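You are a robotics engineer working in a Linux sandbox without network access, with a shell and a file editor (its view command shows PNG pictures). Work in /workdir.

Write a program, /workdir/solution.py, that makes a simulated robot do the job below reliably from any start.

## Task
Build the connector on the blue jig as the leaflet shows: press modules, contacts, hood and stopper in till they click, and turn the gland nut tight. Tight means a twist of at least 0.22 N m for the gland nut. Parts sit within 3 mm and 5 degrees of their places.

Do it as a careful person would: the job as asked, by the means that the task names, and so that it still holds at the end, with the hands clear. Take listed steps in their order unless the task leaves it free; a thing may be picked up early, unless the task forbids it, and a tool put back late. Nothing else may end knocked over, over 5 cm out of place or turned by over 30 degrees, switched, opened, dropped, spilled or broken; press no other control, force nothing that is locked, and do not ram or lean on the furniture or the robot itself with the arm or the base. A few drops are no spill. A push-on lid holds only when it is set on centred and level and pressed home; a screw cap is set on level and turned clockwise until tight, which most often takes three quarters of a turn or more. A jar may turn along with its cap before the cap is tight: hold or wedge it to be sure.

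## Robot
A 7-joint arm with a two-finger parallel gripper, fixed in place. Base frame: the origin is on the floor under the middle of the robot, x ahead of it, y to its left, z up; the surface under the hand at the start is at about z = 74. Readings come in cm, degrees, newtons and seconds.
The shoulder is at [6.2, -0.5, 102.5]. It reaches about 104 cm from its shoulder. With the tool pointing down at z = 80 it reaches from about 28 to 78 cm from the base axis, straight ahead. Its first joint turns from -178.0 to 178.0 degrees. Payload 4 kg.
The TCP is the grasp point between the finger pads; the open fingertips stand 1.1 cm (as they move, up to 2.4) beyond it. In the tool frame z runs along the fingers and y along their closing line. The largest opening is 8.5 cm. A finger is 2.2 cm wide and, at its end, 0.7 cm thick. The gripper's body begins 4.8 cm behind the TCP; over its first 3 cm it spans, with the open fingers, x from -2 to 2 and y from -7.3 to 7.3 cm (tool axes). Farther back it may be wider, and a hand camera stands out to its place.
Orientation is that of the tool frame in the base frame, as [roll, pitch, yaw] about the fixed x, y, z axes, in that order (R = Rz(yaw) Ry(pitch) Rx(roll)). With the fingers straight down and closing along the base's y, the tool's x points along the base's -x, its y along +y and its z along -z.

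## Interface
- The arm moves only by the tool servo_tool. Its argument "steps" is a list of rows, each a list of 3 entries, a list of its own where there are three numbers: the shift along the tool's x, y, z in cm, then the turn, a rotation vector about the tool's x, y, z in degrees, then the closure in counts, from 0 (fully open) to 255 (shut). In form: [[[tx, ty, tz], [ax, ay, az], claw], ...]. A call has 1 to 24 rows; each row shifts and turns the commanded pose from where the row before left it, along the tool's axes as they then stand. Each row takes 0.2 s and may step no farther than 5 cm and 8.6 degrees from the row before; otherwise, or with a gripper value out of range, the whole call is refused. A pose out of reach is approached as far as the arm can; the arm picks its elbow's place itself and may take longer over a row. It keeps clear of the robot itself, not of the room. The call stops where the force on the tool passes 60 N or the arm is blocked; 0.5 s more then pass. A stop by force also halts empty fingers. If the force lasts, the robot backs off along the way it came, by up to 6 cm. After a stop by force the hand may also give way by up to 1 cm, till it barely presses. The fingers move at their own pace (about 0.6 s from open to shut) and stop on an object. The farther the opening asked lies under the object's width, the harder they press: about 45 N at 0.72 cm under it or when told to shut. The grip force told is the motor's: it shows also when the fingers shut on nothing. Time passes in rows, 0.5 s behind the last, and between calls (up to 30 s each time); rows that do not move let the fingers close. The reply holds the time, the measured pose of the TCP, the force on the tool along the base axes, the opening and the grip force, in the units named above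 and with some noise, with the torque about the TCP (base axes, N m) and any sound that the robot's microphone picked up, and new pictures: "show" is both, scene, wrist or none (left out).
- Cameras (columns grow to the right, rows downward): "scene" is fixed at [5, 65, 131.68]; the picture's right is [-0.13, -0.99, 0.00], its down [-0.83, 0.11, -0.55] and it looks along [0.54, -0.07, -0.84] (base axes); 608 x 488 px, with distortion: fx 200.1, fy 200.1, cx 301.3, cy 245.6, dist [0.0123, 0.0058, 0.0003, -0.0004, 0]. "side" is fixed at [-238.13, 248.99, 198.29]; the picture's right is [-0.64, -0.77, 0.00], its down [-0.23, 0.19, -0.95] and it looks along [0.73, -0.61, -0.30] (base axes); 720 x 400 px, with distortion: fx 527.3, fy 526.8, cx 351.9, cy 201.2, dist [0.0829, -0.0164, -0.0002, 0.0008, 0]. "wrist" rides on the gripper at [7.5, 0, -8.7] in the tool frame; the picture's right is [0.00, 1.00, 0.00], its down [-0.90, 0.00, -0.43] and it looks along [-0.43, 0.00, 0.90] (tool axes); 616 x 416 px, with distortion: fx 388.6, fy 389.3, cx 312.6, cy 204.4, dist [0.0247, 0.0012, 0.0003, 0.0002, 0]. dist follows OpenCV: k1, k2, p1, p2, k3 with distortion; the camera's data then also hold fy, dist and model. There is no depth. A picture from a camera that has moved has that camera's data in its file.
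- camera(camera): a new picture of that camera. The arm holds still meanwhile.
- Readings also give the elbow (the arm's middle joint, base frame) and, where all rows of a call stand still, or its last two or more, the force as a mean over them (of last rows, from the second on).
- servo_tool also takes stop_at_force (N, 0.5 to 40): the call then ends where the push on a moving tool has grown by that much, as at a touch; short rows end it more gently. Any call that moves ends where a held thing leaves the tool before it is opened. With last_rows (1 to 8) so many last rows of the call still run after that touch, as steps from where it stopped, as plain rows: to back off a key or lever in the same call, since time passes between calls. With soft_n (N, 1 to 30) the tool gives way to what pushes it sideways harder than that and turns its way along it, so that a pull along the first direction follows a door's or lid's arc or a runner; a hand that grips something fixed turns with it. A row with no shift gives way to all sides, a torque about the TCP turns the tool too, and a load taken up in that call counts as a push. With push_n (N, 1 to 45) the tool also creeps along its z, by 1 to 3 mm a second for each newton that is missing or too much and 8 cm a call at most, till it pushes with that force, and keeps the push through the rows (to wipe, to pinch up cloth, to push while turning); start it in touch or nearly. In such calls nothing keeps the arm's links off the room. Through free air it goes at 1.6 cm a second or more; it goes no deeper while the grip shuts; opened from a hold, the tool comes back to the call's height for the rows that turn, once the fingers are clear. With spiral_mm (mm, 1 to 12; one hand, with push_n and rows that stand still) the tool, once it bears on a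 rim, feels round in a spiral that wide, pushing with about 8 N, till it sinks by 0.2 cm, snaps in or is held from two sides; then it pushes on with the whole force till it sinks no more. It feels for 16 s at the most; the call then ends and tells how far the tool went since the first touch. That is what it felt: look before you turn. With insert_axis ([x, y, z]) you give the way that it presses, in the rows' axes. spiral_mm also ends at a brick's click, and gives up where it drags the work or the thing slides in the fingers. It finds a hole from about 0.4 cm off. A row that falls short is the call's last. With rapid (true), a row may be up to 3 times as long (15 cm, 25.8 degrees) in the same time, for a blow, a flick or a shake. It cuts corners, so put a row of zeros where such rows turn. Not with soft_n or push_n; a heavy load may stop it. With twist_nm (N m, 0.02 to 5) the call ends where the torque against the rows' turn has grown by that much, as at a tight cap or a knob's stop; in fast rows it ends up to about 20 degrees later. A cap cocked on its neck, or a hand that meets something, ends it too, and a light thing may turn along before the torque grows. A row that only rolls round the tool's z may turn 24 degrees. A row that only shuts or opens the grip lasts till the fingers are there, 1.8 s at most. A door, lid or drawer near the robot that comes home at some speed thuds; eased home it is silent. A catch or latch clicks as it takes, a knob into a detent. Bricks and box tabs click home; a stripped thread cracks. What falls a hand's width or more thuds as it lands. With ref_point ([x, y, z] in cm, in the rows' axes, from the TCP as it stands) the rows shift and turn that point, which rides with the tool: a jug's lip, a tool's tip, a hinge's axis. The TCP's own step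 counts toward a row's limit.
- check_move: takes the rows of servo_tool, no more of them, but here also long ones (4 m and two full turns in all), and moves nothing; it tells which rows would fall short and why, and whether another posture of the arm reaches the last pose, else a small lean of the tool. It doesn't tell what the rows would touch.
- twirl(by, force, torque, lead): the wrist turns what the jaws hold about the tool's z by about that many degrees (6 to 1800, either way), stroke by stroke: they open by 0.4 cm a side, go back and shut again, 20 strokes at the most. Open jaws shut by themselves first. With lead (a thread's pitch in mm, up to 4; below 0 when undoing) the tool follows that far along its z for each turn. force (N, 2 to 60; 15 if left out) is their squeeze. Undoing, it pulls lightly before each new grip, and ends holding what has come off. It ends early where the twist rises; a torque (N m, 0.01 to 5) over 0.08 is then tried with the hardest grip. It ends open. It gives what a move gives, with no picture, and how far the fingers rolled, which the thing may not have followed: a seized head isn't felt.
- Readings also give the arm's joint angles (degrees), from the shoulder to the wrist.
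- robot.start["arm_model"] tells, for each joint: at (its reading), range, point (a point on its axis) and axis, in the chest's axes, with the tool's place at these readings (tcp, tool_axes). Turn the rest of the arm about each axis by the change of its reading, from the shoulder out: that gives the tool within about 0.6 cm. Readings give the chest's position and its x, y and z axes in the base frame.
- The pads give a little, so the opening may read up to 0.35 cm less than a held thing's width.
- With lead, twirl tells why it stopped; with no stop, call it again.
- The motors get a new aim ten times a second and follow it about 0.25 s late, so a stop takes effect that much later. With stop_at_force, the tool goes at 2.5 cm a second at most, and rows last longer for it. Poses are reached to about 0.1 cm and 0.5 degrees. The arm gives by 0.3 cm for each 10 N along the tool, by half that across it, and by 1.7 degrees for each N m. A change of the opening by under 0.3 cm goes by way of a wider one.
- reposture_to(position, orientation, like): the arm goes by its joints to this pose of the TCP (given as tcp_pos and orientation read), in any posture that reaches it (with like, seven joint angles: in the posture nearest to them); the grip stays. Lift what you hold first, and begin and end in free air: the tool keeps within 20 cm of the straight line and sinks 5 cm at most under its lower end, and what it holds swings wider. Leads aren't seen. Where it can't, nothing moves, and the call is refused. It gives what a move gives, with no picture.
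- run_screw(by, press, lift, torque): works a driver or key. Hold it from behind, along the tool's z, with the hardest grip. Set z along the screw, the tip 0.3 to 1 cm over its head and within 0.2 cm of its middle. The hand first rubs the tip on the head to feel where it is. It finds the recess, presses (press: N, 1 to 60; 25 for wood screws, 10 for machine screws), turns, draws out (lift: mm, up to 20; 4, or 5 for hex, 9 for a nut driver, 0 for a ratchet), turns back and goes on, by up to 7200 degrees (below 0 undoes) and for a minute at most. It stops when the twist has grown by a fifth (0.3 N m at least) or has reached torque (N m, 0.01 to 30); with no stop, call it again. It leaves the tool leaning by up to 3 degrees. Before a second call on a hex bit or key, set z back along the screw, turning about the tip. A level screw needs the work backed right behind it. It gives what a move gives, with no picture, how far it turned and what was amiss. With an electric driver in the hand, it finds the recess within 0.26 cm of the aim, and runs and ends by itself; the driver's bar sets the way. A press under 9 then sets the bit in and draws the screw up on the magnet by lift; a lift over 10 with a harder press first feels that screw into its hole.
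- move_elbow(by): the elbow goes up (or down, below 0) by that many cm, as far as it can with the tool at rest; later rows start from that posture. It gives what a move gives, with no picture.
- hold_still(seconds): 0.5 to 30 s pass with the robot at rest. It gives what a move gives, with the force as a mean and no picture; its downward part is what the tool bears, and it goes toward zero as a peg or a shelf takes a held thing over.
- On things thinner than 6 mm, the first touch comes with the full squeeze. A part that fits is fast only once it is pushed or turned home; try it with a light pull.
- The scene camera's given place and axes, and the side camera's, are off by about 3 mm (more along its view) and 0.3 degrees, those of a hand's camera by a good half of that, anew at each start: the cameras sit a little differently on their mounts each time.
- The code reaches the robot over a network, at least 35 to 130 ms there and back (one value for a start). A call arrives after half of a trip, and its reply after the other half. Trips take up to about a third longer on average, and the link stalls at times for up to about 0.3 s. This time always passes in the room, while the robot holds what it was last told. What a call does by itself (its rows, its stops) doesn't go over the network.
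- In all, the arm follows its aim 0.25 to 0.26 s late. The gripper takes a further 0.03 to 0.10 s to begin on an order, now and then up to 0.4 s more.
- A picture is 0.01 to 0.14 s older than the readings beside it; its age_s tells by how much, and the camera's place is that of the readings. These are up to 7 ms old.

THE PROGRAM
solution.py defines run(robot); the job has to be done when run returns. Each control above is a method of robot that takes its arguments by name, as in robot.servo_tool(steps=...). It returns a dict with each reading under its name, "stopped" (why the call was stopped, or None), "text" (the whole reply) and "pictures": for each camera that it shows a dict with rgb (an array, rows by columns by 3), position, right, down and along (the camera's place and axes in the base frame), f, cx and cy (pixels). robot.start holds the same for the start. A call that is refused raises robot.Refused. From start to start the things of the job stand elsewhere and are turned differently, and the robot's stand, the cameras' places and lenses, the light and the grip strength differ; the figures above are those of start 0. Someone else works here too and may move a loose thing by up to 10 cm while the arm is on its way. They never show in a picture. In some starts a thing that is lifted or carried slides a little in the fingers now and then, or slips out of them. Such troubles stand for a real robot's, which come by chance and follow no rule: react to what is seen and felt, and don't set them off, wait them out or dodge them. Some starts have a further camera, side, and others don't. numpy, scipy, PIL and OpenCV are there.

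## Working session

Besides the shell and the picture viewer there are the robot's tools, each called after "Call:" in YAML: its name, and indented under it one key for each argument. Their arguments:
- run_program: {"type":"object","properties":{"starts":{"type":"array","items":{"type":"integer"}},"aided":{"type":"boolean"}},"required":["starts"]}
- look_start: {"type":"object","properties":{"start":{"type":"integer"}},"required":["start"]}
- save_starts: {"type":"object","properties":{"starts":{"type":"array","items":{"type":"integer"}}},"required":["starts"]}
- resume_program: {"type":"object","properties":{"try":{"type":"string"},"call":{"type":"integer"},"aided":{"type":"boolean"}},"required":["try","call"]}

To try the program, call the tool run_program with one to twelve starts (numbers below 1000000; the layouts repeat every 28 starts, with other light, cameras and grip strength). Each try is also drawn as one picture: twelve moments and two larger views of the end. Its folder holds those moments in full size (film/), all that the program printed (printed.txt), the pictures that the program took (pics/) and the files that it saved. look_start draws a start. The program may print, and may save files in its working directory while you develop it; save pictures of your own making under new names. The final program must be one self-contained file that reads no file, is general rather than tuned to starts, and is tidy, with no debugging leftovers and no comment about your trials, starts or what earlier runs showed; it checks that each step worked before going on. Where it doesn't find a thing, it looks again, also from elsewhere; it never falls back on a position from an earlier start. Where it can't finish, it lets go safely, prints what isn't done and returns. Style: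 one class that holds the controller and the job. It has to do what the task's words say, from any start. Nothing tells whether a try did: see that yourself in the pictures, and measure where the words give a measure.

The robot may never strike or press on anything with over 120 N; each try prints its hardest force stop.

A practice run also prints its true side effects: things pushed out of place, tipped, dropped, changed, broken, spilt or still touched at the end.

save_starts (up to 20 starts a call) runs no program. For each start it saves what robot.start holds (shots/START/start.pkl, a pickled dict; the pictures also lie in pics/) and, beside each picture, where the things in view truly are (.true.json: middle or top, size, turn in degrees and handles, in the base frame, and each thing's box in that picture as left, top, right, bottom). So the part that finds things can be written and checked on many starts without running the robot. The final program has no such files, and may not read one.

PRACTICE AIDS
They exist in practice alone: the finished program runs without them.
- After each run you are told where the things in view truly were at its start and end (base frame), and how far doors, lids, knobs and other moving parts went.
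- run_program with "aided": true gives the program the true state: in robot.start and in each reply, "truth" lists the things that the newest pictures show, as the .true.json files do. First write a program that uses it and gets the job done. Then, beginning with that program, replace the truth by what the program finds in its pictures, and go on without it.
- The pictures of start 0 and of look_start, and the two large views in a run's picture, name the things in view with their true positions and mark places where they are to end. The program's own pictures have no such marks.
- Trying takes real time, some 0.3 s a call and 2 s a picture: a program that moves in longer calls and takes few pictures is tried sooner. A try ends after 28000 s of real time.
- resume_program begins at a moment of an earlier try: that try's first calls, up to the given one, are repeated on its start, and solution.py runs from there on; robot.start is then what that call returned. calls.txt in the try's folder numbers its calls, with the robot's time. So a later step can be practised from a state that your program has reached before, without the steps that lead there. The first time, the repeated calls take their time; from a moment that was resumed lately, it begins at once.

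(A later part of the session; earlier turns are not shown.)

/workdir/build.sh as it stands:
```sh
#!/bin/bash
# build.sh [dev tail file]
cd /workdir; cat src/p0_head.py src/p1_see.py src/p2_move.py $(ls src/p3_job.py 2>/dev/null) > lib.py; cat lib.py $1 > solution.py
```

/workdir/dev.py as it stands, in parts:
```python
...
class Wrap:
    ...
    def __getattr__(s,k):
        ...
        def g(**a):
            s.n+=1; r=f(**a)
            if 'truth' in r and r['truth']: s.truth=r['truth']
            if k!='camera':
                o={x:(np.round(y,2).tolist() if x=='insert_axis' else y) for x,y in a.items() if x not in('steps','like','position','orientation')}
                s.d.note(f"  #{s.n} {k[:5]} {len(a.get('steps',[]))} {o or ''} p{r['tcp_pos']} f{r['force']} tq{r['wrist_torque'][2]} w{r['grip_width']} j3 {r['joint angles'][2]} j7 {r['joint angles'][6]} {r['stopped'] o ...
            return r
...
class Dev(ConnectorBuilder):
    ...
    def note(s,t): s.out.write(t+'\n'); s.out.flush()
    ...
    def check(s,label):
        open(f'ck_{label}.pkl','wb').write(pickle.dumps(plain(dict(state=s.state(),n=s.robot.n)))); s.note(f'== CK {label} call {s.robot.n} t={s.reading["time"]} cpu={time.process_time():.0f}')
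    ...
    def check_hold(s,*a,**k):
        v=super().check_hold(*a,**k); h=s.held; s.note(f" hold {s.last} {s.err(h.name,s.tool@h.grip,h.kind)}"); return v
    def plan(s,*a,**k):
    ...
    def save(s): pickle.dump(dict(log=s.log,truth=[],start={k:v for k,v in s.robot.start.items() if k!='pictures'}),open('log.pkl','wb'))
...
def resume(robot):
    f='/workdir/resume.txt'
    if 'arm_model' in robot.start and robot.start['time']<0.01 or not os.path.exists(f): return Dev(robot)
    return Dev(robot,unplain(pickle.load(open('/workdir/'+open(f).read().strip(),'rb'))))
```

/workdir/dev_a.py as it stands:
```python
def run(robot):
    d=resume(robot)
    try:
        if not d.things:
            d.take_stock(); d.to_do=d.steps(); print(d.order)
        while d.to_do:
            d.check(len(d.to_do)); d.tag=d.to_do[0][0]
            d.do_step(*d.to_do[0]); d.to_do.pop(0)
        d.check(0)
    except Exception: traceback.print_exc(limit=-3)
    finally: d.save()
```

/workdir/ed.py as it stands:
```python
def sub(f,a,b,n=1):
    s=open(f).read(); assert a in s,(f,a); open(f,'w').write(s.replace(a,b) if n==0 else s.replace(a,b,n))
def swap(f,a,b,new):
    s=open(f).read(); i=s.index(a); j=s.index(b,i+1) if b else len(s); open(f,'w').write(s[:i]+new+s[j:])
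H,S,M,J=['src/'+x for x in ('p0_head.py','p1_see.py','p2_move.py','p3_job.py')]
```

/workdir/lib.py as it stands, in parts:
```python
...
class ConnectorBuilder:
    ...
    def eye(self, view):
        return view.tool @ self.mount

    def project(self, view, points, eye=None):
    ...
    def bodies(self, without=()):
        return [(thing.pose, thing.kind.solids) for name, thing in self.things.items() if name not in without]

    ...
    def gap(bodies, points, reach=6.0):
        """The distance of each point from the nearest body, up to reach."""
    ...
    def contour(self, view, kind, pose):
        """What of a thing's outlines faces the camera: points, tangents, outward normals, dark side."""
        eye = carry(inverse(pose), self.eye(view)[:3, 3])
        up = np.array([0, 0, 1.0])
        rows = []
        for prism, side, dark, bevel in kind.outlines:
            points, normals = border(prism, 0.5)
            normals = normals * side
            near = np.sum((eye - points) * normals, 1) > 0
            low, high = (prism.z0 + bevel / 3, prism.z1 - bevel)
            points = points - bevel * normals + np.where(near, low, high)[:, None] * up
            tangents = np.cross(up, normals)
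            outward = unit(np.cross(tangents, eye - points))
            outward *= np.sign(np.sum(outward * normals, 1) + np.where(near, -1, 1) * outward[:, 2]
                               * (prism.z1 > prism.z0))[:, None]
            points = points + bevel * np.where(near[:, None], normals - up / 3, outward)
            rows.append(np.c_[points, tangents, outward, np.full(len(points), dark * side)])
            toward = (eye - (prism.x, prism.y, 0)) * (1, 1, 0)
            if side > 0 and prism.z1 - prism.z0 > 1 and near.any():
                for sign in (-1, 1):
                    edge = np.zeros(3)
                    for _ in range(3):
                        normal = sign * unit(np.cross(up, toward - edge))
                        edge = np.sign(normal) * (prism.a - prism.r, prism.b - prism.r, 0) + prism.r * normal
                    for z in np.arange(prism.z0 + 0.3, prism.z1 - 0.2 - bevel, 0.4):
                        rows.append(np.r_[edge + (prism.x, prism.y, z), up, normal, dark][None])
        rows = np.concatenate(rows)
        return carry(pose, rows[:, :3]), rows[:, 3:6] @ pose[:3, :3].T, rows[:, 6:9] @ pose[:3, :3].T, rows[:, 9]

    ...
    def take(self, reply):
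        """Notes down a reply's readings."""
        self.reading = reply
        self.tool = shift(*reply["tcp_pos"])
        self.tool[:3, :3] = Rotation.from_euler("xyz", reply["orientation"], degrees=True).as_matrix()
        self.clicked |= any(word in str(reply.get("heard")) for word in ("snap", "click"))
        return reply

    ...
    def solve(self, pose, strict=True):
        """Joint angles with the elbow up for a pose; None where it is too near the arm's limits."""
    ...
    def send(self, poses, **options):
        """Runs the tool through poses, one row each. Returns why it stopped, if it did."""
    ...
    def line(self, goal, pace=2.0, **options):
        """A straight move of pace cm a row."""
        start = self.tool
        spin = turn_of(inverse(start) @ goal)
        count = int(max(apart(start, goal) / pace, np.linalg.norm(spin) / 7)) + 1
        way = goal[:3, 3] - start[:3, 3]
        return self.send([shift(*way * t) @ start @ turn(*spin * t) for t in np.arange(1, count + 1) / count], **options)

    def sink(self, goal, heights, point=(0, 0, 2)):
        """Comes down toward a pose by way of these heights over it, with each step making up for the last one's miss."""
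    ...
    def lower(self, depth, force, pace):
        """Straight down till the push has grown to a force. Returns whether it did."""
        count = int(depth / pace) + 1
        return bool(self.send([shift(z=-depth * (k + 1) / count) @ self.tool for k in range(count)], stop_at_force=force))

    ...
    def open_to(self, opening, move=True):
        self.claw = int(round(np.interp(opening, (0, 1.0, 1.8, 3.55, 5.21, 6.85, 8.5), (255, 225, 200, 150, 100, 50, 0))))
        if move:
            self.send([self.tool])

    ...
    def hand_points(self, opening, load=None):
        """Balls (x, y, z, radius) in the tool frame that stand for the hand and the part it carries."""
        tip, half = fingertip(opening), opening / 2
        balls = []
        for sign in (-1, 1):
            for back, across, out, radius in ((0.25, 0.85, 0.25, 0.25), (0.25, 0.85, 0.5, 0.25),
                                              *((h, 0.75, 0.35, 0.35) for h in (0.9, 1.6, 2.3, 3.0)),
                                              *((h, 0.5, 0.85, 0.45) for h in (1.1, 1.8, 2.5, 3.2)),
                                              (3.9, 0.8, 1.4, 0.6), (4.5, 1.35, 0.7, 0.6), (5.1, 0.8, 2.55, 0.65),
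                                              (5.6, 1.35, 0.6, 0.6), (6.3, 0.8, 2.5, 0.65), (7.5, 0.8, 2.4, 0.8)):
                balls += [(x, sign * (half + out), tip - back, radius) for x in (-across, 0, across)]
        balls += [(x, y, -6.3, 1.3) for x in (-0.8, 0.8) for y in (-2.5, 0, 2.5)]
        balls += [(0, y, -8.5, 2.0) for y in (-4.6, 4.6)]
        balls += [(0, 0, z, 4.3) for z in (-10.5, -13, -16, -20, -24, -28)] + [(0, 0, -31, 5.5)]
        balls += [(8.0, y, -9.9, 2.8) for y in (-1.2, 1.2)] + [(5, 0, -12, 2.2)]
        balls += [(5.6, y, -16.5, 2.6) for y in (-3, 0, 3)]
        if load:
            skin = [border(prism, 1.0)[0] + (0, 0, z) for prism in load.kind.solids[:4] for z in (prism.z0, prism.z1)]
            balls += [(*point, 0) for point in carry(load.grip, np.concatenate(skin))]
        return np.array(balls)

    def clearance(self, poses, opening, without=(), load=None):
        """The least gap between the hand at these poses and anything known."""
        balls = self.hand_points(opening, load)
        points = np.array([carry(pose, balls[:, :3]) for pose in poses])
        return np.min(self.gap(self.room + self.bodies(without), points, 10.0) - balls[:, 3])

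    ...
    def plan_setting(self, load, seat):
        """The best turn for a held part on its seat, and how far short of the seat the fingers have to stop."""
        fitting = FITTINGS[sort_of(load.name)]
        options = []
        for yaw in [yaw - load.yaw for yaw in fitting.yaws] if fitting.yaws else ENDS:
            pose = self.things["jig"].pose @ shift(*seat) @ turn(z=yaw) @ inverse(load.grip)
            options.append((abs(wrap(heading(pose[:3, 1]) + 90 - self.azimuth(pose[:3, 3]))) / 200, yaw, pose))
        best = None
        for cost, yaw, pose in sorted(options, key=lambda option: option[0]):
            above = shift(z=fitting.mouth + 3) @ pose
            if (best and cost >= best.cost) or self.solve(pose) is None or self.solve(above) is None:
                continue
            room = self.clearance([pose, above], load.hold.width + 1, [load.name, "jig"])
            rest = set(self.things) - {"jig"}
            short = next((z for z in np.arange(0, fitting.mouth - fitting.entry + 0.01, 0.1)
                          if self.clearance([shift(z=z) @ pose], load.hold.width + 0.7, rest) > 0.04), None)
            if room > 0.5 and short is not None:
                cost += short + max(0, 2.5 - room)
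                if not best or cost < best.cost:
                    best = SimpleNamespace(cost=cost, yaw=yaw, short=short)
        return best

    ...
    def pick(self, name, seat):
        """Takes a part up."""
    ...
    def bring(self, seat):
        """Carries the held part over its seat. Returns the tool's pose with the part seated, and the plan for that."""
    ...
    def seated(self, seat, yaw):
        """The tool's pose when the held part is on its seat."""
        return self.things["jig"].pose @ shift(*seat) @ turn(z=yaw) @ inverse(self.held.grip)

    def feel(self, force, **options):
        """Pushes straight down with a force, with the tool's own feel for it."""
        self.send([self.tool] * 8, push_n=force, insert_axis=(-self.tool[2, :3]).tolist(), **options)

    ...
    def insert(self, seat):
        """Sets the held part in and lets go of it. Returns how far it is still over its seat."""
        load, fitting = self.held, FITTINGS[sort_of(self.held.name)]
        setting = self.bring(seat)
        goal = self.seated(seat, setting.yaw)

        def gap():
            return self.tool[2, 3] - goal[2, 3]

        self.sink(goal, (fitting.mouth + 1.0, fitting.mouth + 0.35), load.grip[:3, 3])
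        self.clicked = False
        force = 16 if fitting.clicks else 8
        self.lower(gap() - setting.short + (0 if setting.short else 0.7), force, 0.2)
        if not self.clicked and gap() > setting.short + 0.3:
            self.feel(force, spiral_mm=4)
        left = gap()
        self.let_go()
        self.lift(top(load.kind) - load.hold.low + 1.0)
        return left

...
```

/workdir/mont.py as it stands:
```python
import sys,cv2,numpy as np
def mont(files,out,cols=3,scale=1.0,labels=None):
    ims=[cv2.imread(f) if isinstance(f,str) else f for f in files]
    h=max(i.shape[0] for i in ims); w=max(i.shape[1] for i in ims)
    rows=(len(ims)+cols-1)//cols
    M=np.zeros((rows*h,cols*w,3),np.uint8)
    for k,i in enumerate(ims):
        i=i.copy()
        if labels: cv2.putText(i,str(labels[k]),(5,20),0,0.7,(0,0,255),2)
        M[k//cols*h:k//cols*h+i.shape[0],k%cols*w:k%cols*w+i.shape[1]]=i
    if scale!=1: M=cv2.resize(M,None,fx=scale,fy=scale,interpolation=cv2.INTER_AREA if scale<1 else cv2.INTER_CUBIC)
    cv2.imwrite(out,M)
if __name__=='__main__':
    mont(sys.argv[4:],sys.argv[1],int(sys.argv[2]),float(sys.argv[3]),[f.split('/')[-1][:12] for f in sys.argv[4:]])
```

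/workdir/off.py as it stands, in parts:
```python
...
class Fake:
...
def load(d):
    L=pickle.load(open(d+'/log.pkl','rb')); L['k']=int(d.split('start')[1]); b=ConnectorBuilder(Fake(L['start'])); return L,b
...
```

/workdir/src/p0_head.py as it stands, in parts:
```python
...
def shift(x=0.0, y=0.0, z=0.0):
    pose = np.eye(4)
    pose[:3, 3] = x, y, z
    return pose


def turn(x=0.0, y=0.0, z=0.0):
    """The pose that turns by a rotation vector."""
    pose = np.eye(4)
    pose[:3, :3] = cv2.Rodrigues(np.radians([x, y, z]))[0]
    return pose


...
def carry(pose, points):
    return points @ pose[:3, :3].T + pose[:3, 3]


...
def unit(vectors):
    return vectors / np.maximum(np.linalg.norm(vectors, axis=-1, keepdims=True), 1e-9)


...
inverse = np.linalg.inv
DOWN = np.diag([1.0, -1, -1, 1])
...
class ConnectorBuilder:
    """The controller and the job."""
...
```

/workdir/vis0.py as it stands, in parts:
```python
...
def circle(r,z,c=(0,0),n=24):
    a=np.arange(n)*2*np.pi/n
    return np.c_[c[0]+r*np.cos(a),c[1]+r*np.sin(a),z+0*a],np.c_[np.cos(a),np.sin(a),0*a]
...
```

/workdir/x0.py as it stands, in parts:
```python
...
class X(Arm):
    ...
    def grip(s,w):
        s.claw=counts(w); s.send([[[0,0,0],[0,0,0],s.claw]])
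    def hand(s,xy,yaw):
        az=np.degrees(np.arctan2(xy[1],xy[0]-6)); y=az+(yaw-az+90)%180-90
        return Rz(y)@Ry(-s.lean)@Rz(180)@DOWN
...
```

View /workdir/runs/021_start2/film.png

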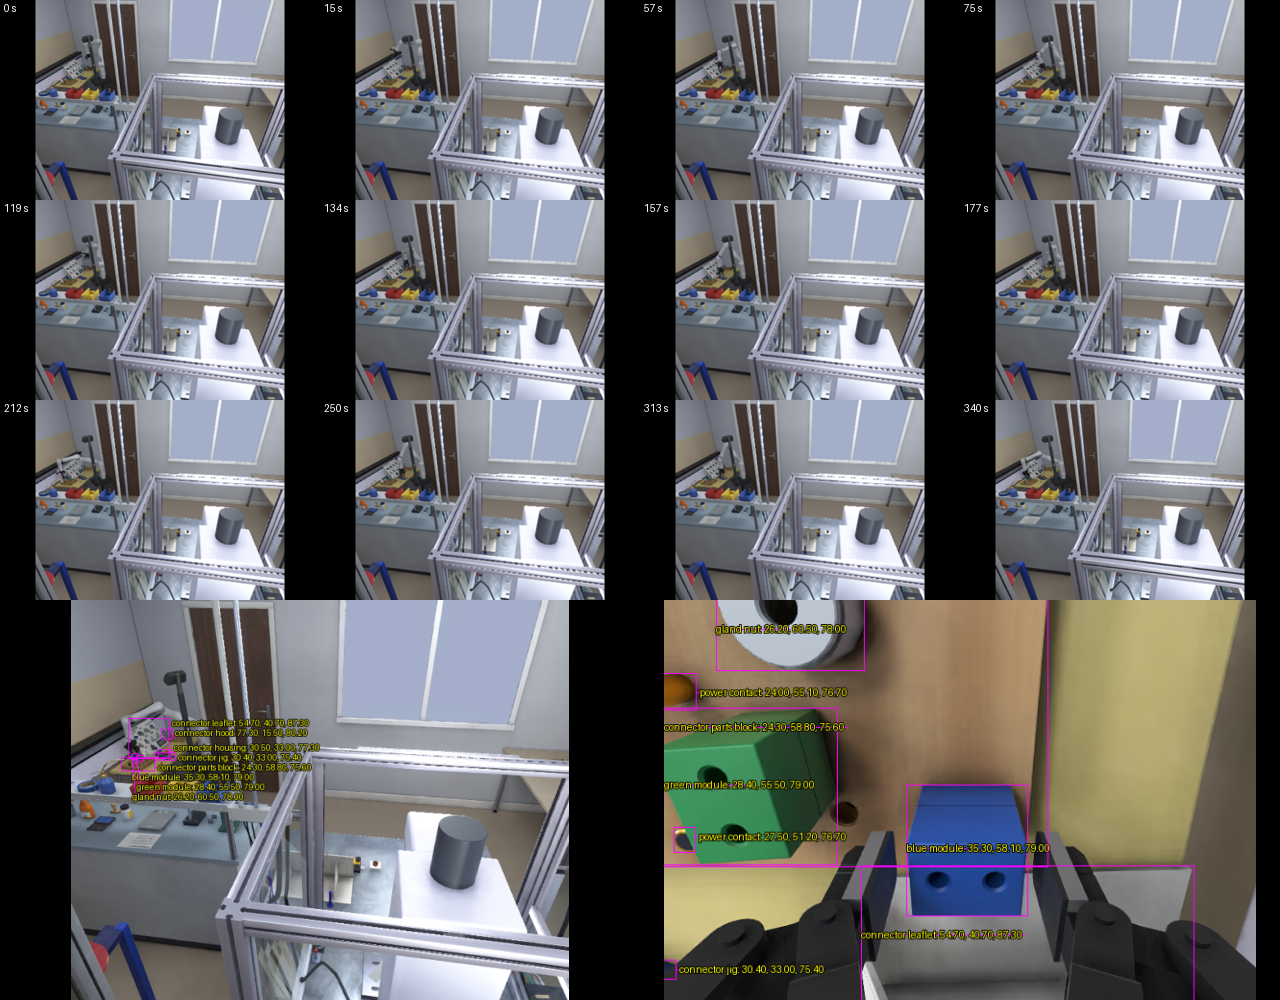

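```bash
cd /workdir && cat > t15.py <<'E'
from off import *
import json
ims=[]
for k in (0,2,5,7,9,12):
    st=pickle.load(open(f'shots/{k}/start.pkl','rb')); b=ConnectorBuilder(Fake(st))
    for cam in ('scene',):
        p=st['pictures'][cam]; eye=np.eye(4); eye[:3,:3]=np.array([p['right'],p['down'],p['along']]).T; eye[:3,3]=p['position']
        v=SimpleNamespace(picture=p); balls=b.hand_points(8.5); P=carry(b.tool,balls[:,:3]); px=b.project(v,P,eye); S=5
        im=cv2.resize(p['rgb'][...,::-1],None,fx=S,fy=S,interpolation=cv2.INTER_CUBIC); im=(255*(im/255.)**.7).astype(np.uint8)
        for q,w,r in zip(px,P,balls[:,3]):
            if r>1.5: cv2.circle(im,tuple(np.int32((q+.5)*S)),int(S*p['f']*r/carry(inverse(eye),w)[2]),(255,0,255),1)
        c=np.int32(b.project(v,carry(b.tool,np.array([0,0,-14.])),eye)*S); im=cv2.copyMakeBorder(im,400,400,400,400,0); ims.append(im[c[1]+400-260:c[1]+400+260,c[0]+400-240:c[0]+400+240])
mont(ims,'tmp/a.png',3,1)
for t in json.load(open('shots/2/pics/000_scene.true.json'))['things']:
    if 'leaf' in t['name'] or 'stopper' in t['name'] or 'block' in t['name']: print(t)
E
python t15.py
```

```text
{'name': 'connector leaflet', 'centre': [54.4, 40.2, 87.3], 'size': [42.0, 19.3, 26.5], 'yaw': -45.0, 'tilt': 0, 'foot_top_z': [74.0, 100.5], 'box': [67, 144, 120, 193]}
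```

View /workdir/tmp/a.png

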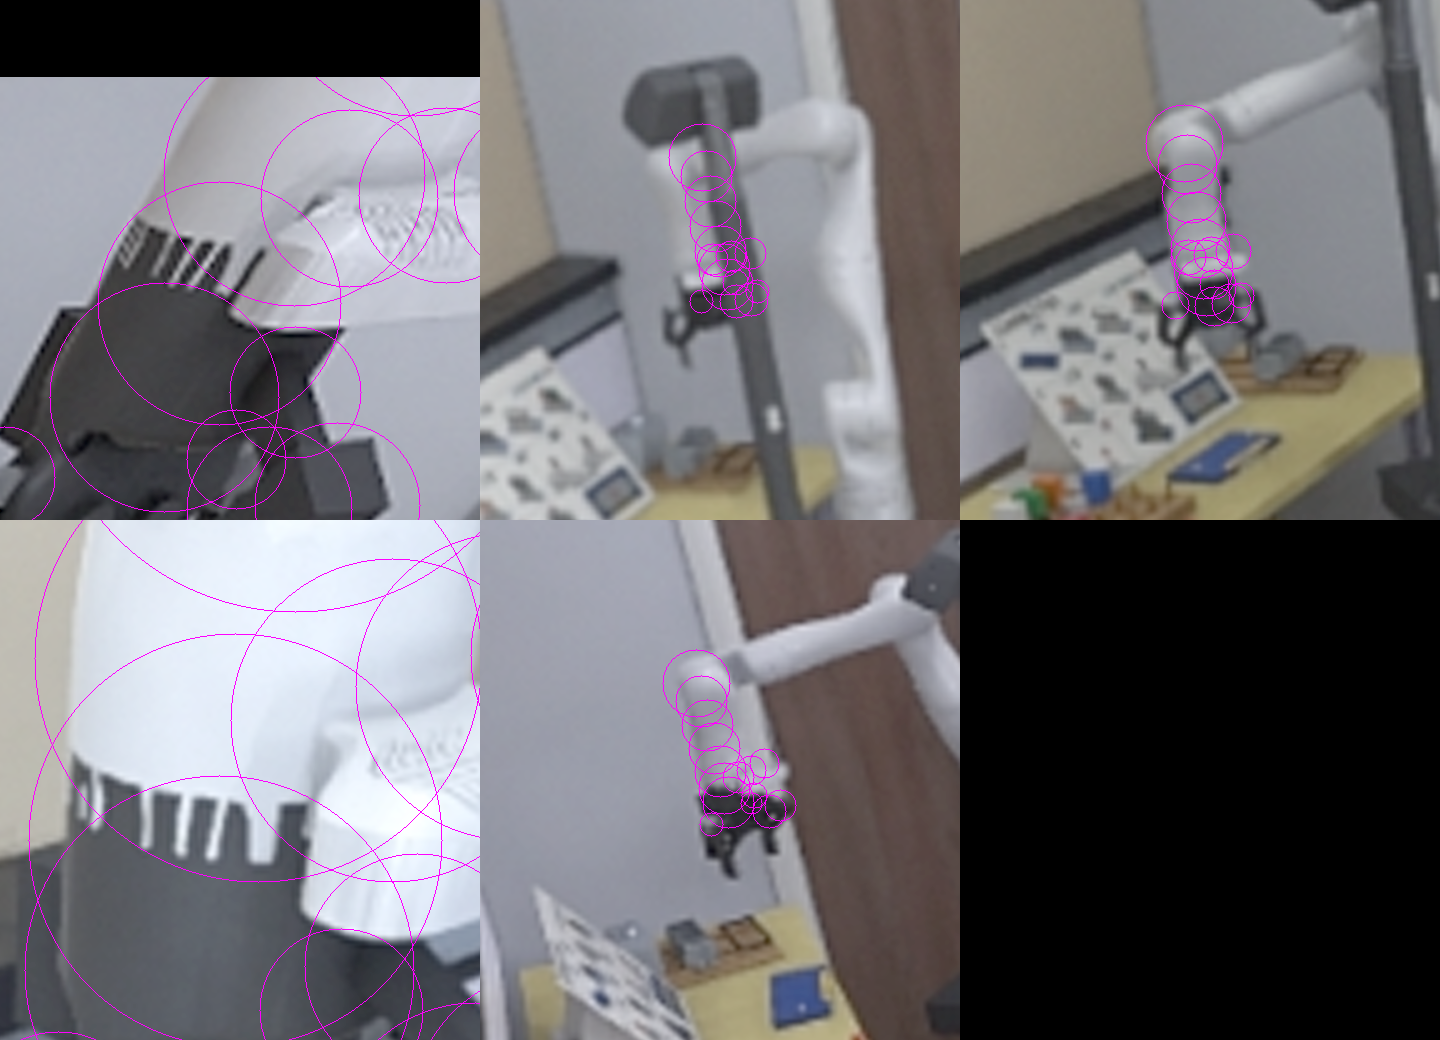

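```bash
cd /workdir && cat > dev_h.py <<'E'
def run(robot):
    d=Dev(robot); out=[]
    for yaw in (0,45,90,135,180,225,270,315):
        pose=shift(30,48,102)@turn(z=yaw-33)@DOWN
        if yaw==0: d.line(shift(z=6)@d.tool); d.line(shift(32,40,112)@turn(z=yaw-33)@DOWN)
        try:
            a=Rotation.from_matrix(pose[:3,:3]).as_euler('xyz',degrees=True)
            d.take(robot.reposture_to(position=[24,45,108],orientation=a.tolist(),like=d.solve(shift(z=6)@pose,strict=False).tolist()))
        except Exception as e: print(yaw,str(e)[:100]); continue
        out.append((d.tool,robot.camera(camera='scene')['pictures']['scene']))
    pickle.dump(out,open('hand.pkl','wb'))
E
./build.sh "dev.py dev_h.py"
```

```text
(no output)
```

Call:
run_program:
  starts: [0]
  aided: true

```text
start 0: the program ran to its end; ended at 54 s after 18 calls; force stops 0; side effects: none; picture: runs/022_start0/film.png
truly, at the start (base frame, cm): connector jig middle [26.9, 32.9, 75.4], turned 102.0 degrees; connector housing middle [67.9, 18.7, 78.1], turned -35.0 degrees; housing gasket middle [62.9, 11.7, 76.5], turned -35.0 degrees; rubber grommet middle [6.6, 64.7, 78.0], turned -43.0 degrees; orange module middle [17.7, 61.3, 79.0], turned -43.0 degrees; power contact middle [-0.6, 57.1, 76.7], turned -43.0 degrees; power contact middle [3.0, 60.9, 76.7], turned -43.0 degrees; white module middle [10.2, 68.5, 79.0], turned -43.0 degrees; power contact middle [3.2, 53.6, 76.7], turned -43.0 degrees; power contact middle [6.8, 57.4, 76.7], turned -43.0 degrees; blue module middle [21.5, 57.8, 79.0], turned -43.0 degrees; power contact middle [7.0, 50.0, 76.7], turned -43.0 degrees; power contact middle [10.6, 53.8, 76.7], turned -43.0 degrees; green module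 middle [13.9, 64.9, 79.0], turned -43.0 degrees; power contact middle [10.8, 46.4, 76.7], turned -43.0 degrees; power contact middle [14.4, 50.2, 76.7], turned -43.0 degrees
truly, at the end (base frame, cm): connector jig middle [26.9, 32.9, 75.4], turned 102.0 degrees; connector housing middle [67.9, 18.7, 78.1], turned -35.0 degrees; housing gasket middle [62.9, 11.7, 76.5], turned -35.0 degrees; rubber grommet middle [6.6, 64.7, 78.0], turned -43.0 degrees; orange module middle [17.7, 61.3, 79.0], turned -43.0 degrees; power contact middle [-0.6, 57.1, 76.7], turned -43.0 degrees; power contact middle [3.0, 60.9, 76.7], turned -43.0 degrees; white module middle [10.2, 68.5, 79.0], turned -43.0 degrees; power contact middle [3.2, 53.6, 76.7], turned -43.0 degrees; power contact middle [6.8, 57.4, 76.7], turned -43.0 degrees; blue module middle [21.5, 57.8, 79.0], turned -43.0 degrees; power contact middle [7.0, 50.0, 76.7], turned -43.0 degrees; power contact middle [10.6, 53.8, 76.7], turned -43.0 degrees; green module middle [13.9, 64.9, 79.0], turned -43.0 degrees; power contact middle [10.8, 46.4, 76.7], turned -43.0 degrees; power contact middle [14.4, 50.2, 76.7], turned -43.0 degrees
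```

```bash
cd /workdir && cat > t15.py <<'E'
from off import *
ims=[]
st=pickle.load(open(f'shots/0/start.pkl','rb')); b=ConnectorBuilder(Fake(st))
for tool,p in pickle.load(open(sorted(glob.glob('runs/*/hand.pkl'))[-1],'rb')):
        eye=np.eye(4); eye[:3,:3]=np.array([p['right'],p['down'],p['along']]).T; eye[:3,3]=p['position']
        v=SimpleNamespace(picture=p); e=carry(inverse(tool),eye[:3,3]); n=unit(e*(1,1,0)); u=np.cross(n,[0,0,1.])
        xs,zs=np.meshgrid(np.arange(-12,12,.065),np.arange(-28,4,.065)); P=b.project(v,carry(tool,xs[...,None]*u+zs[...,None]*np.array([0,0,1.])),eye).astype(np.float32)
        im=cv2.remap(p['rgb'][...,::-1].copy(),P,None,cv2.INTER_CUBIC); im=(255*(im/255.)**.55).astype(np.uint8)
        for x in (-10,-5,0,5,10): cv2.line(im,(int((x+12)/.065),0),(int((x+12)/.065),999),(255,0,255),1)
        for z in (0,-5,-10,-15,-20): cv2.line(im,(0,int((z+28)/.065)),(999,int((z+28)/.065)),(255,0,255),1)
        cv2.putText(im,f"right={u.round(1)[:2]} eye z {e[2]:.0f} d {np.hypot(*e[:2]):.0f}",(5,15),0,.45,(0,255,0),1); ims.append(im)
mont(ims,'tmp/a.png',4,1)
E
python t15.py
```

```text
(no output)
```

View /workdir/tmp/a.png

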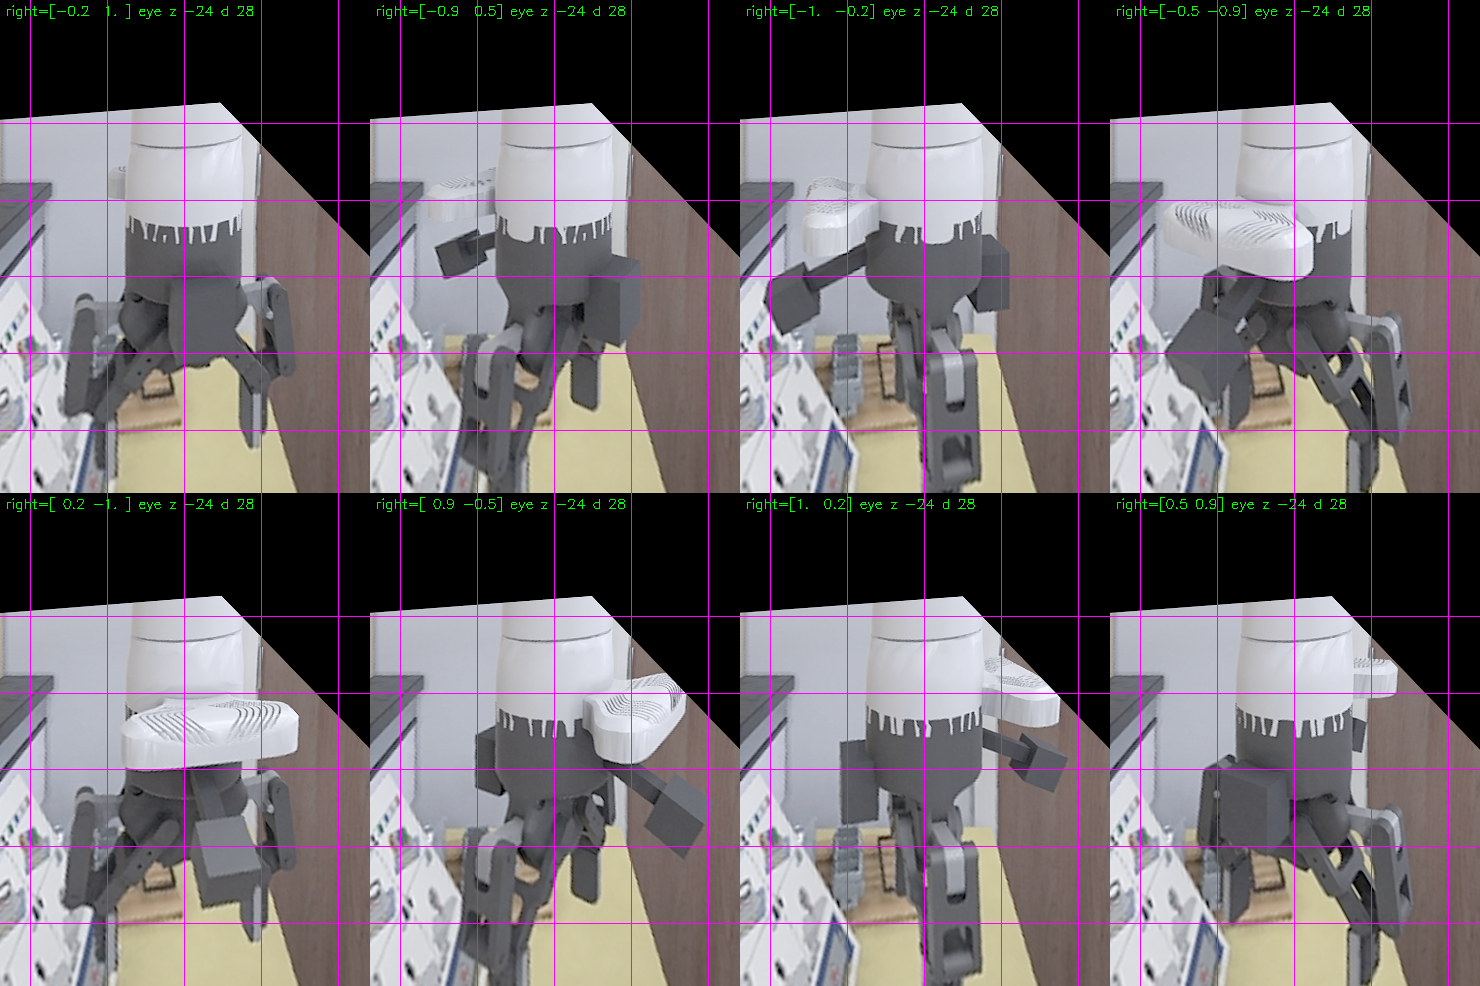

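```bash
cd /workdir && python - <<'E'
exec(open('ed.py').read())
sub(M,'''        balls += [(0, 0, z, 4.3) for z in (-10.5, -13, -16, -20, -24, -28)] + [(0, 0, -31, 5.5)]
        balls += [(8.0, y, -9.9, 2.8) for y in (-1.2, 1.2)] + [(5, 0, -12, 2.2)]
        balls += [(5.6, y, -16.5, 2.6) for y in (-3, 0, 3)]
''','''        balls += [(0, 0, z, 4.2) for z in (-10.5, -13, -15, -17, -20, -23, -27)] + [(0, 0, -31, 5.5)]
        balls += [(8.2, y, -9.7, 2.4) for y in (-0.6, 0.6)] + [(5, 0, -11.5, 1.8)]
        balls += [(5.6, y, -15.3, 2.4) for y in (-3, 0, 3)]
        balls += [(-4.5, y, z, 1.6) for y in (-1, 1) for z in (-9.1, -11.4)]
''')
sub(M,'''        return np.min(self.gap(self.room + self.bodies(without), points, 10.0) - balls[:, 3])''','''        gaps = self.gap(self.room + self.bodies(without), points, 10.0)
        if "leaflet" in self.things:
            gaps = np.minimum(gaps, self.gap(self.bodies(set(self.things) - {"leaflet"}), points, 10.0) - 0.6)
        return np.min(gaps - balls[:, 3])''')
sub(M,'''        for _ in range(3):
            miss = (carry(goal, np.array(point)) - carry(self.tool, np.array(point))) * (1, 1, 0)
            if np.linalg.norm(miss) < 0.05:''','''        for _ in range(3):
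            miss = (carry(goal, np.array(point)) - carry(self.tool, np.array(point))) * (1, 1, 0)
            if np.linalg.norm(miss) < 0.08:''')
sub(J,'load.hold.width + 0.7, rest) > 0.04), None)','load.hold.width + 0.7, rest) > 0.04), None)')
sub(J,'''        self.lower(gap() - setting.short + (0 if setting.short else 0.7), force, 0.2)
        if not self.clicked and gap() > setting.short + 0.3:
            self.feel(force, spiral_mm=4)''','''        self.lower(gap() - (setting.short + 0.2 if setting.short else -0.7), force, 0.2)
        if not self.clicked and gap() > max(fitting.mouth - fitting.entry, setting.short) + 0.35:
            self.feel(force, spiral_mm=4)''')
sub('dev.py','''{r['stopped'] or ''}''','''{(r['stopped'] or '').replace('the force on the tool changed by as much as was asked','TOUCH').split('; the commanded')[0]}''')
sub('dev.py','''s.note(f" hold {s.last}''','''s.note(f" hold {s.last[0]:.2f} {s.last[1:]}''')
E
./build.sh "dev.py dev_a.py"; echo runs/021_start2/ck_12.pkl > resume.txt
```

```text
(no output)
```

Call:
run_program:
  starts: [0]
  aided: true

```text
start 0: the program ran to its end; ended at 766 s after 418 calls; force stops 0; side effects: none; picture: runs/023_start0/film.png
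truly, at the start (base frame, cm): connector jig middle [26.9, 32.9, 75.4], turned 102.0 degrees; connector housing middle [67.9, 18.7, 78.1], turned -35.0 degrees; housing gasket middle [62.9, 11.7, 76.5], turned -35.0 degrees; rubber grommet middle [6.6, 64.7, 78.0], turned -43.0 degrees; orange module middle [17.7, 61.3, 79.0], turned -43.0 degrees; power contact middle [-0.6, 57.1, 76.7], turned -43.0 degrees; power contact middle [3.0, 60.9, 76.7], turned -43.0 degrees; white module middle [10.2, 68.5, 79.0], turned -43.0 degrees; power contact middle [3.2, 53.6, 76.7], turned -43.0 degrees; power contact middle [6.8, 57.4, 76.7], turned -43.0 degrees; blue module middle [21.5, 57.8, 79.0], turned -43.0 degrees; power contact middle [7.0, 50.0, 76.7], turned -43.0 degrees; power contact middle [10.6, 53.8, 76.7], turned -43.0 degrees; green module middle [13.9, 64.9, 79.0], turned -43.0 degrees; power contact middle [10.8, 46.4, 76.7], turned -43.0 degrees; power contact middle [14.4, 50.2, 76.7], turned -43.0 degrees
truly, at the end (base frame, cm): connector jig middle [27.0, 32.9, 75.4], turned 102.0 degrees; connector housing middle [27.0, 32.9, 77.3], turned 102.0 degrees; housing gasket middle [26.9, 32.9, 78.1], turned 102.0 degrees; rubber grommet middle [27.0, 32.9, 86.3], turned -78.0 degrees; orange module middle [28.0, 28.3, 78.3], turned -78.0 degrees; white module middle [27.3, 31.3, 78.3], turned -78.0 degrees; blue module middle [26.6, 34.4, 78.3], turned -78.0 degrees; green module middle [25.9, 37.5, 78.3], turned -78.0 degrees; connector hood middle [27.0, 32.9, 82.5], turned 103.0 degrees; gland nut middle [12.6, 58.0, 78.0], turned -166.0 degrees; gland stopper middle [3.8, 71.0, 75.3], turned -142.0 degrees; connector leaflet middle [47.3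, 47.3, 87.3], turned -45.0 degrees; connector parts block middle [10.5, 57.5, 75.6], turned -43.0 degrees
('orange', 'white', 'blue', 'green')
```

```bash
cd /workdir && grep -v '^  #' runs/023_start0/trace.txt | grep -v ' pic ' | sed -n '/calib/,$p' | cut -c1-170 | grep -v '^ find.*True 0.[6-9]\|^ find.*True 1.0' | awk '/== CK (9|8|7|6|5|4) /{skip=1} /== CK 3 /{skip=0} !skip || /inserted|pressed/'; sed -n '/== CK 1 /,$p' runs/023_start0/trace.txt | grep '^  #' | tail -14 | cut -c1-200
```

```text
 calib m0.93 s1.00 [ 0.21 -0.16 -0.01  0.    0.   -0.23] mount [ 7.72  0.08 -8.9 ] [0.28 0.07 0.21] z 73.99 [26.95 32.86 75.39] err [ 0.05 -0.04 -0.01] yaw 0.1 tilt 0.0/0
== CK 16 call 23 t=77.1 cpu=44
 plan housing Hold(width=4.36, low=2.6, yaws=(0, 180)) yaw 180 lean 0 cost 2.49
 track housing True m0.95 s0.64 [-0.02  0.04  0.    0.    0.   -0.06] [67.87 18.73 78.09] err [-0.03  0.03 -0.01] yaw -0.7 tilt 0.0/0
 hold 0.92 (0, array([ 0.01,  0.01, -0.19])) [26.92 32.87 80.95] err [0.02 0.07 0.25] yaw 0.2 tilt 0.5/0
 track jig True m0.91 s0.65 [-0.01 -0.09  0.    0.    0.   -0.31] [27.04 32.87 75.39] err [ 0.14 -0.03 -0.01] yaw -0.2 tilt 0.0/0
 hold 0.91 (0, array([ 0.01,  0.01, -0.21])) [27.07 32.71 80.75] err [-0.03  0.01  0.25] yaw -0.3 tilt 0.2/0
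 inserted left 0.26 clicked False
== CK 15 call 52 t=146.4 cpu=48
 plan gasket Hold(width=5.62, low=-0.7, yaws=(0, 180)) yaw 180 lean 0 cost 0.76
 track gasket True m0.85 s1.00 [ 0.07  0.06  0.    0.    0.   -0.2 ] [62.82 11.73 76.54] err [-0.08  0.03  0.04] yaw -0.9 tilt 0.0/0
 hold 0.95 (0, array([ 0.06, -0.02, -0.23])) [27.01 32.96 81.47] err [ 0.01 -0.04  0.17] yaw -0.1 tilt 0.1/0
 track jig True m0.87 s0.54 [0.15 0.11 0.   0.   0.   0.15] [26.9  32.99 75.39] err [-0.1   0.09 -0.01] yaw -0.1 tilt 0.0/0
 hold 0.95 (0, array([ 0.04, -0.03, -0.22])) [27.04 32.88 81.47] err [ 0.04 -0.12  0.17] yaw -0.2 tilt 0.6/0
 inserted left 0.27 clicked False
== CK 14 call 79 t=191.8 cpu=50
 plan orange Hold(width=3.64, low=2.2, yaws=(0, 180)) yaw 0 lean 0 cost 1.75
 track orange True m0.99 s1.00 [-0.05 -0.04  0.    0.    0.    0.02] [17.74 61.31 78.99] err [ 0.04  0.01 -0.01] yaw -0.8 tilt 0.0/0
 hold 0.96 (0.4, array([0.07, 0.02, 0.54])) [27.81 28.53 82.58] err [ 0.01 -0.07  0.08] yaw -0.1 tilt 2.6/2
 track jig True m0.71 s0.27 [-0.11 -0.06  0.    0.    0.    0.02] [26.98 32.9  75.39] err [-0.02 -0.   -0.01] yaw -0.0 tilt 0.0/0
 inserted left 1.26 clicked False
 pressed left 0.04 clicked True
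== CK 13 call 103 t=229.2 cpu=52
 plan white Hold(width=3.64, low=2.2, yaws=(0, 180)) yaw 0 lean 0 cost 2.10
 track white True m0.99 s1.00 [-0.03 -0.02  0.    0.    0.   -0.05] [10.19 68.47 78.99] err [-0.01 -0.03 -0.01] yaw -0.7 tilt 0.0/0
 hold 0.98 (0, array([0.08, 0.02, 0.02])) [27.54 31.44 84.47] err [ 0.04 -0.06  0.07] yaw 0.3 tilt 1.0/0
 track jig True m0.75 s0.27 [-0.    0.02  0.    0.    0.    0.04] [26.96 32.89 75.39] err [-0.04 -0.01 -0.01] yaw 0.0 tilt 0.0/0
 inserted left 1.33 clicked False
 pressed left 0.02 clicked True
== CK 12 call 126 t=266.2 cpu=53
 plan blue Hold(width=3.64, low=2.2, yaws=(0, 180)) yaw 0 lean 0 cost 1.42
 track blue True m0.96 s1.00 [-0.03 -0.04  0.    0.    0.   -0.05] [21.54 57.77 78.99] err [ 0.04 -0.03 -0.01] yaw -0.7 tilt 0.0/0
 hold 0.98 (0, array([ 0.09,  0.02, -0.02])) [26.69 34.35 84.41] err [ 0.09 -0.05  0.01] yaw 0.2 tilt 1.0/0
 track jig True m0.75 s0.25 [-0.02  0.03  0.    0.    0.   -0.16] [26.94 32.87 75.39] err [-0.06 -0.03 -0.01] yaw -0.2 tilt 0.0/0
 inserted left 1.31 clicked False
 pressed left 0.02 clicked True
== CK 11 call 149 t=301.4 cpu=55
 plan green Hold(width=3.64, low=2.2, yaws=(0, 180)) yaw 0 lean 0 cost 1.37
 track green True m0.96 s1.00 [-0.03 -0.02  0.    0.    0.   -0.04] [13.97 64.9  78.99] err [ 0.07 -0.   -0.01] yaw -0.6 tilt 0.0/0
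 hold 1.00 (0, array([0.12, 0.02, 0.05])) [25.97 37.21 84.7 ] err [ 0.07 -0.09  0.  ] yaw -0.1 tilt 1.2/0
 track jig True m0.81 s0.27 [-0.01  0.    0.    0.    0.    0.05] [26.94 32.86 75.39] err [-0.06 -0.04 -0.01] yaw -0.1 tilt 0.0/0
 inserted left 1.23 clicked False
 pressed left -0.00 clicked True
== CK 10 call 175 t=339.2 cpu=56
cell 0 0.91 0.61 [-0.02 -0.02] 1.00
cell 1 0.85 0.61 [-0.03  0.  ] 1.00
cell 2 0.88 0.61 [-0.03  0.03] 1.00
cell 3 0.88 0.61 [-0.04  0.06] 1.00
cell 4 0.75 0.61 [-0.   -0.01] 1.00
cell 5 0.85 0.61 [ 0.01 -0.  ] 1.00
cell 6 0.85 0.61 [0.02 0.01] 1.00
cell 7 0.87 0.61 [0.02 0.04] 1.00
cell 8 0.32 0.61 [-0.09  0.01] 1.00
cell 9 0.00 0.00 [-0.22  0.38] 1.00
cell 10 0.04 0.61 [-0.25  0.09] 1.00
cell 11 0.52 0.29 [-0.37  0.03] 0.38
cell 12 0.00 0.32 [0. 0.] 1.00
cell 13 0.03 0.61 [-0.1  -0.03] 1.00
cell 14 0.05 0.61 [-0.05  0.09] 1.00
cell 15 0.02 0.61 [-0.12 -0.03] 1.00
 plan contact 0 Hold(width=1.0, low=2.45, yaws=range(0, 360, 15)) yaw 45 lean 0 cost 1.67
 track contact 0 True m0.88 s0.61 [ 0.08 -0.07  0.    0.    0.    0.  ] [10.83 46.4  76.69] err [ 0.03 -0.   -0.01] yaw -0.0 tilt 0.0/0
 hold 0.89 (0, array([ 0.11,  0.12, -0.06])) [28.72 28.31 84.63] err [-0.18  0.01 -0.07] yaw 0.0 tilt 1.0/0
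 track jig True m0.77 s0.54 [ 0.04 -0.01  0.    0.    0.   -0.16] [26.94 32.89 75.39] err [-0.06 -0.01 -0.01] yaw -0.3 tilt 0.0/0
 inserted left -0.03 clicked True
 pressed left 0.01 clicked True
 inserted left 0.04 clicked True
 pressed left 0.04 clicked True
 inserted left 0.06 clicked True
 pressed left 0.05 clicked True
 inserted left 0.04 clicked True
 pressed left 0.04 clicked True
 inserted left -0.05 clicked True
 pressed left 0.03 clicked True
 inserted left 0.02 clicked True
 pressed left 0.05 clicked True
 inserted left 0.04 clicked True
 pressed left 0.04 clicked True
== CK 3 call 338 t=617.9 cpu=84
 plan contact 7 Hold(width=1.0, low=2.45, yaws=range(0, 360, 15)) yaw 45 lean 0 cost 1.70
 track contact 7 True m0.82 s0.61 [-0.02 -0.12  0.    0.    0.    0.  ] [ 3.09 60.89 76.69] err [-0.01 -0.01 -0.01] yaw -0.0 tilt 0.0/0
 hold 0.98 (0, array([ 0.07,  0.09, -0.04])) [24.96 37.08 86.53] err [-0.04 -0.02  0.03] yaw 0.0 tilt 0.9/0
 track jig True m0.67 s0.55 [-0.02 -0.03  0.    0.    0.   -0.11] [26.98 32.85 75.39] err [-0.02 -0.05 -0.01] yaw 0.0 tilt 0.0/0
 inserted left 0.03 clicked True
 pressed left 0.05 clicked True
== CK 2 call 359 t=653.4 cpu=88
 plan hood Hold(width=5.3, low=3.0, yaws=(0, 180)) yaw 180 lean 8 cost 1.51
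 track hood True m0.80 s1.00 [ 0.03  0.06  0.    0.    0.   -0.13] [72.82 25.74 80.21]
 hold 0.84 (2.0, array([-0.04, -0.02,  0.02])) [26.91 32.93 88.56]
 track jig False m0.55 s0.44 [ 0.02 -0.05  0.    0.    0.   -0.4 ] [26.98 32.85 75.39] err [-0.02 -0.05 -0.01] yaw 0.0 tilt 0.0/0
 track jig True m0.58 s0.41 [ 0.15 -0.01  0.    0.    0.    0.5 ] [26.96 33.   75.39] err [-0.04  0.1  -0.01] yaw 0.6 tilt 0.0/0
 hold 0.84 (2.0, array([-0.04, -0.02,  0.03])) [27.04 32.96 88.64]
 inserted left 0.05 clicked True
 pressed left 0.05 clicked True
== CK 1 call 391 t=717.9 cpu=99
 plan grommet Hold(width=1.7, low=0.9, yaws=range(0, 360, 15)) yaw 45 lean 0 cost 0.76
 track grommet True m1.00 s1.00 [-0.03 -0.02  0.    0.    0.    0.  ] [ 6.68 64.67 78.04] err [ 0.08 -0.03  0.04] yaw -0.0 tilt 0.0/0
 hold 0.90 (0, array([0.17, 0.19, 0.25])) [26.84 32.81 89.45] err [-0.06 -0.09 -0.25] yaw -0.0 tilt 3.9/0
 track jig True m0.84 s0.20 [-0.08  0.    0.    0.    0.   -0.41] [26.98 32.92 75.39] err [-0.02  0.02 -0.01] yaw 0.1 tilt 0.0/0
 inserted left 0.57 clicked False
 pressed left -0.02 clicked False
== CK 0 call 418 t=765.6 cpu=109
  #405 servo 1  p[26.98, 32.99, 91.1] f[0.3, 0.6, 0.2] tq0.0 w1.67 j3 4.9 j7 2.1   
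  #406 servo 1  p[26.98, 32.92, 90.35] f[-0.9, -0.5, 0.6] tq-0.03 w1.67 j3 5.0 j7 1.7   
  #407 servo 6 {'stop_at_force': 8} p[26.98, 32.95, 89.77] f[0.1, -0.2, 0.2] tq0.0 w1.67 j3 4.8 j7 1.7 stopped in row 6: TOUCH  
  #408 servo 8 {'push_n': 8, 'insert_axis': [-0.08, -0.0, 1.0], 'spiral_mm': 4} p[26.79, 32.68, 89.03] f[0.1, 0.6, 0.5] tq-0.04 w1.67 j3 4.3 j7 1.4 stopped in row 8: it sank and bears again, or is hel
  #409 servo 1  p[26.79, 32.68, 89.02] f[0.0, 0.0, 0.0] tq-0.03 w2.42 j3 4.3 j7 1.4   
  #410 servo 3  p[26.69, 32.77, 91.77] f[0.0, -0.7, 0.1] tq-0.01 w2.36 j3 4.3 j7 0.7   
  #411 servo 1  p[26.69, 32.76, 92.66] f[-0.2, -0.3, 0.5] tq0.01 w0.0 j3 4.2 j7 0.6   
  #412 servo 1  p[26.91, 32.95, 91.94] f[-0.6, 0.1, 0.8] tq0.0 w0.0 j3 4.2 j7 1.3   
  #413 servo 1  p[27.06, 32.83, 91.18] f[0.0, 0.4, 0.8] tq0.01 w0.0 j3 4.1 j7 1.6   
  #414 servo 1  p[27.08, 32.96, 91.33] f[0.0, -0.6, -0.3] tq-0.01 w0.0 j3 4.1 j7 1.5   
  #415 servo 1  p[27.04, 32.86, 91.21] f[-0.1, -1.0, -0.2] tq0.01 w0.0 j3 4.1 j7 1.6   
  #416 servo 1  p[27.06, 32.98, 91.33] f[0.4, -0.2, -0.7] tq-0.01 w0.0 j3 4.1 j7 1.5   
  #417 servo 15 {'stop_at_force': 10} p[27.0, 32.92, 89.98] f[-0.2, -0.6, 1.2] tq-0.03 w0.0 j3 3.8 j7 1.5 stopped in row 14: TOUCH  
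  #418 servo 3  p[27.05, 32.92, 92.58] f[0.2, 0.1, 0.2] tq-0.01 w0.0 j3 3.7 j7 1.2   
```

```bash
cd /workdir && echo runs/023_start0/ck_0.pkl > resume.txt; cat > dev_n.py <<'E'
def run(robot):
    d=resume(robot); d.tag='nut'
    try:
        seat=(0,0,11.6)
        d.pick('nut',seat); setting=d.bring(seat); goal=d.seated(seat,setting.yaw)
        axis=shift(*(d.things['jig'].pose@shift(*seat))[:3,3])
        d.sink(goal,(3.0,2.4),d.held.grip[:3,3]); d.lower(3,5,.15)
        foot=lambda:(d.tool@d.held.grip)[2,3]-74
        print('touch foot',foot(),d.reading['joint angles'][6]); d.check('n1')
        for stroke in range(5):
            while d.reading['joint angles'][6]>-100:
                t=d.tool; r=d.send([axis@turn(z=-5*(k+1))@inverse(axis)@t for k in range(8)]+[axis@turn(z=-40)@inverse(axis)@t]*0,push_n=6,twist_nm=.25)
                print(stroke,'j7',d.reading['joint angles'][6],'foot %.2f'%foot(),d.reading['force'],d.reading['wrist_torque'],d.reading.get('heard'),(r or '')[:150])
                if r or abs(d.reading['joint angles'][6])>130: break
            if r: break
            d.open_to(5); t=d.tool; d.send([axis@turn(z=8*(k+1))@inverse(axis)@t for k in range(24)]); d.open_to(0)
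        print(d.reading['text']); d.check('n2')
    except Exception: traceback.print_exc(limit=-3)
    finally: d.save()
E
./build.sh "dev.py dev_n.py"
```

```text
(no output)
```

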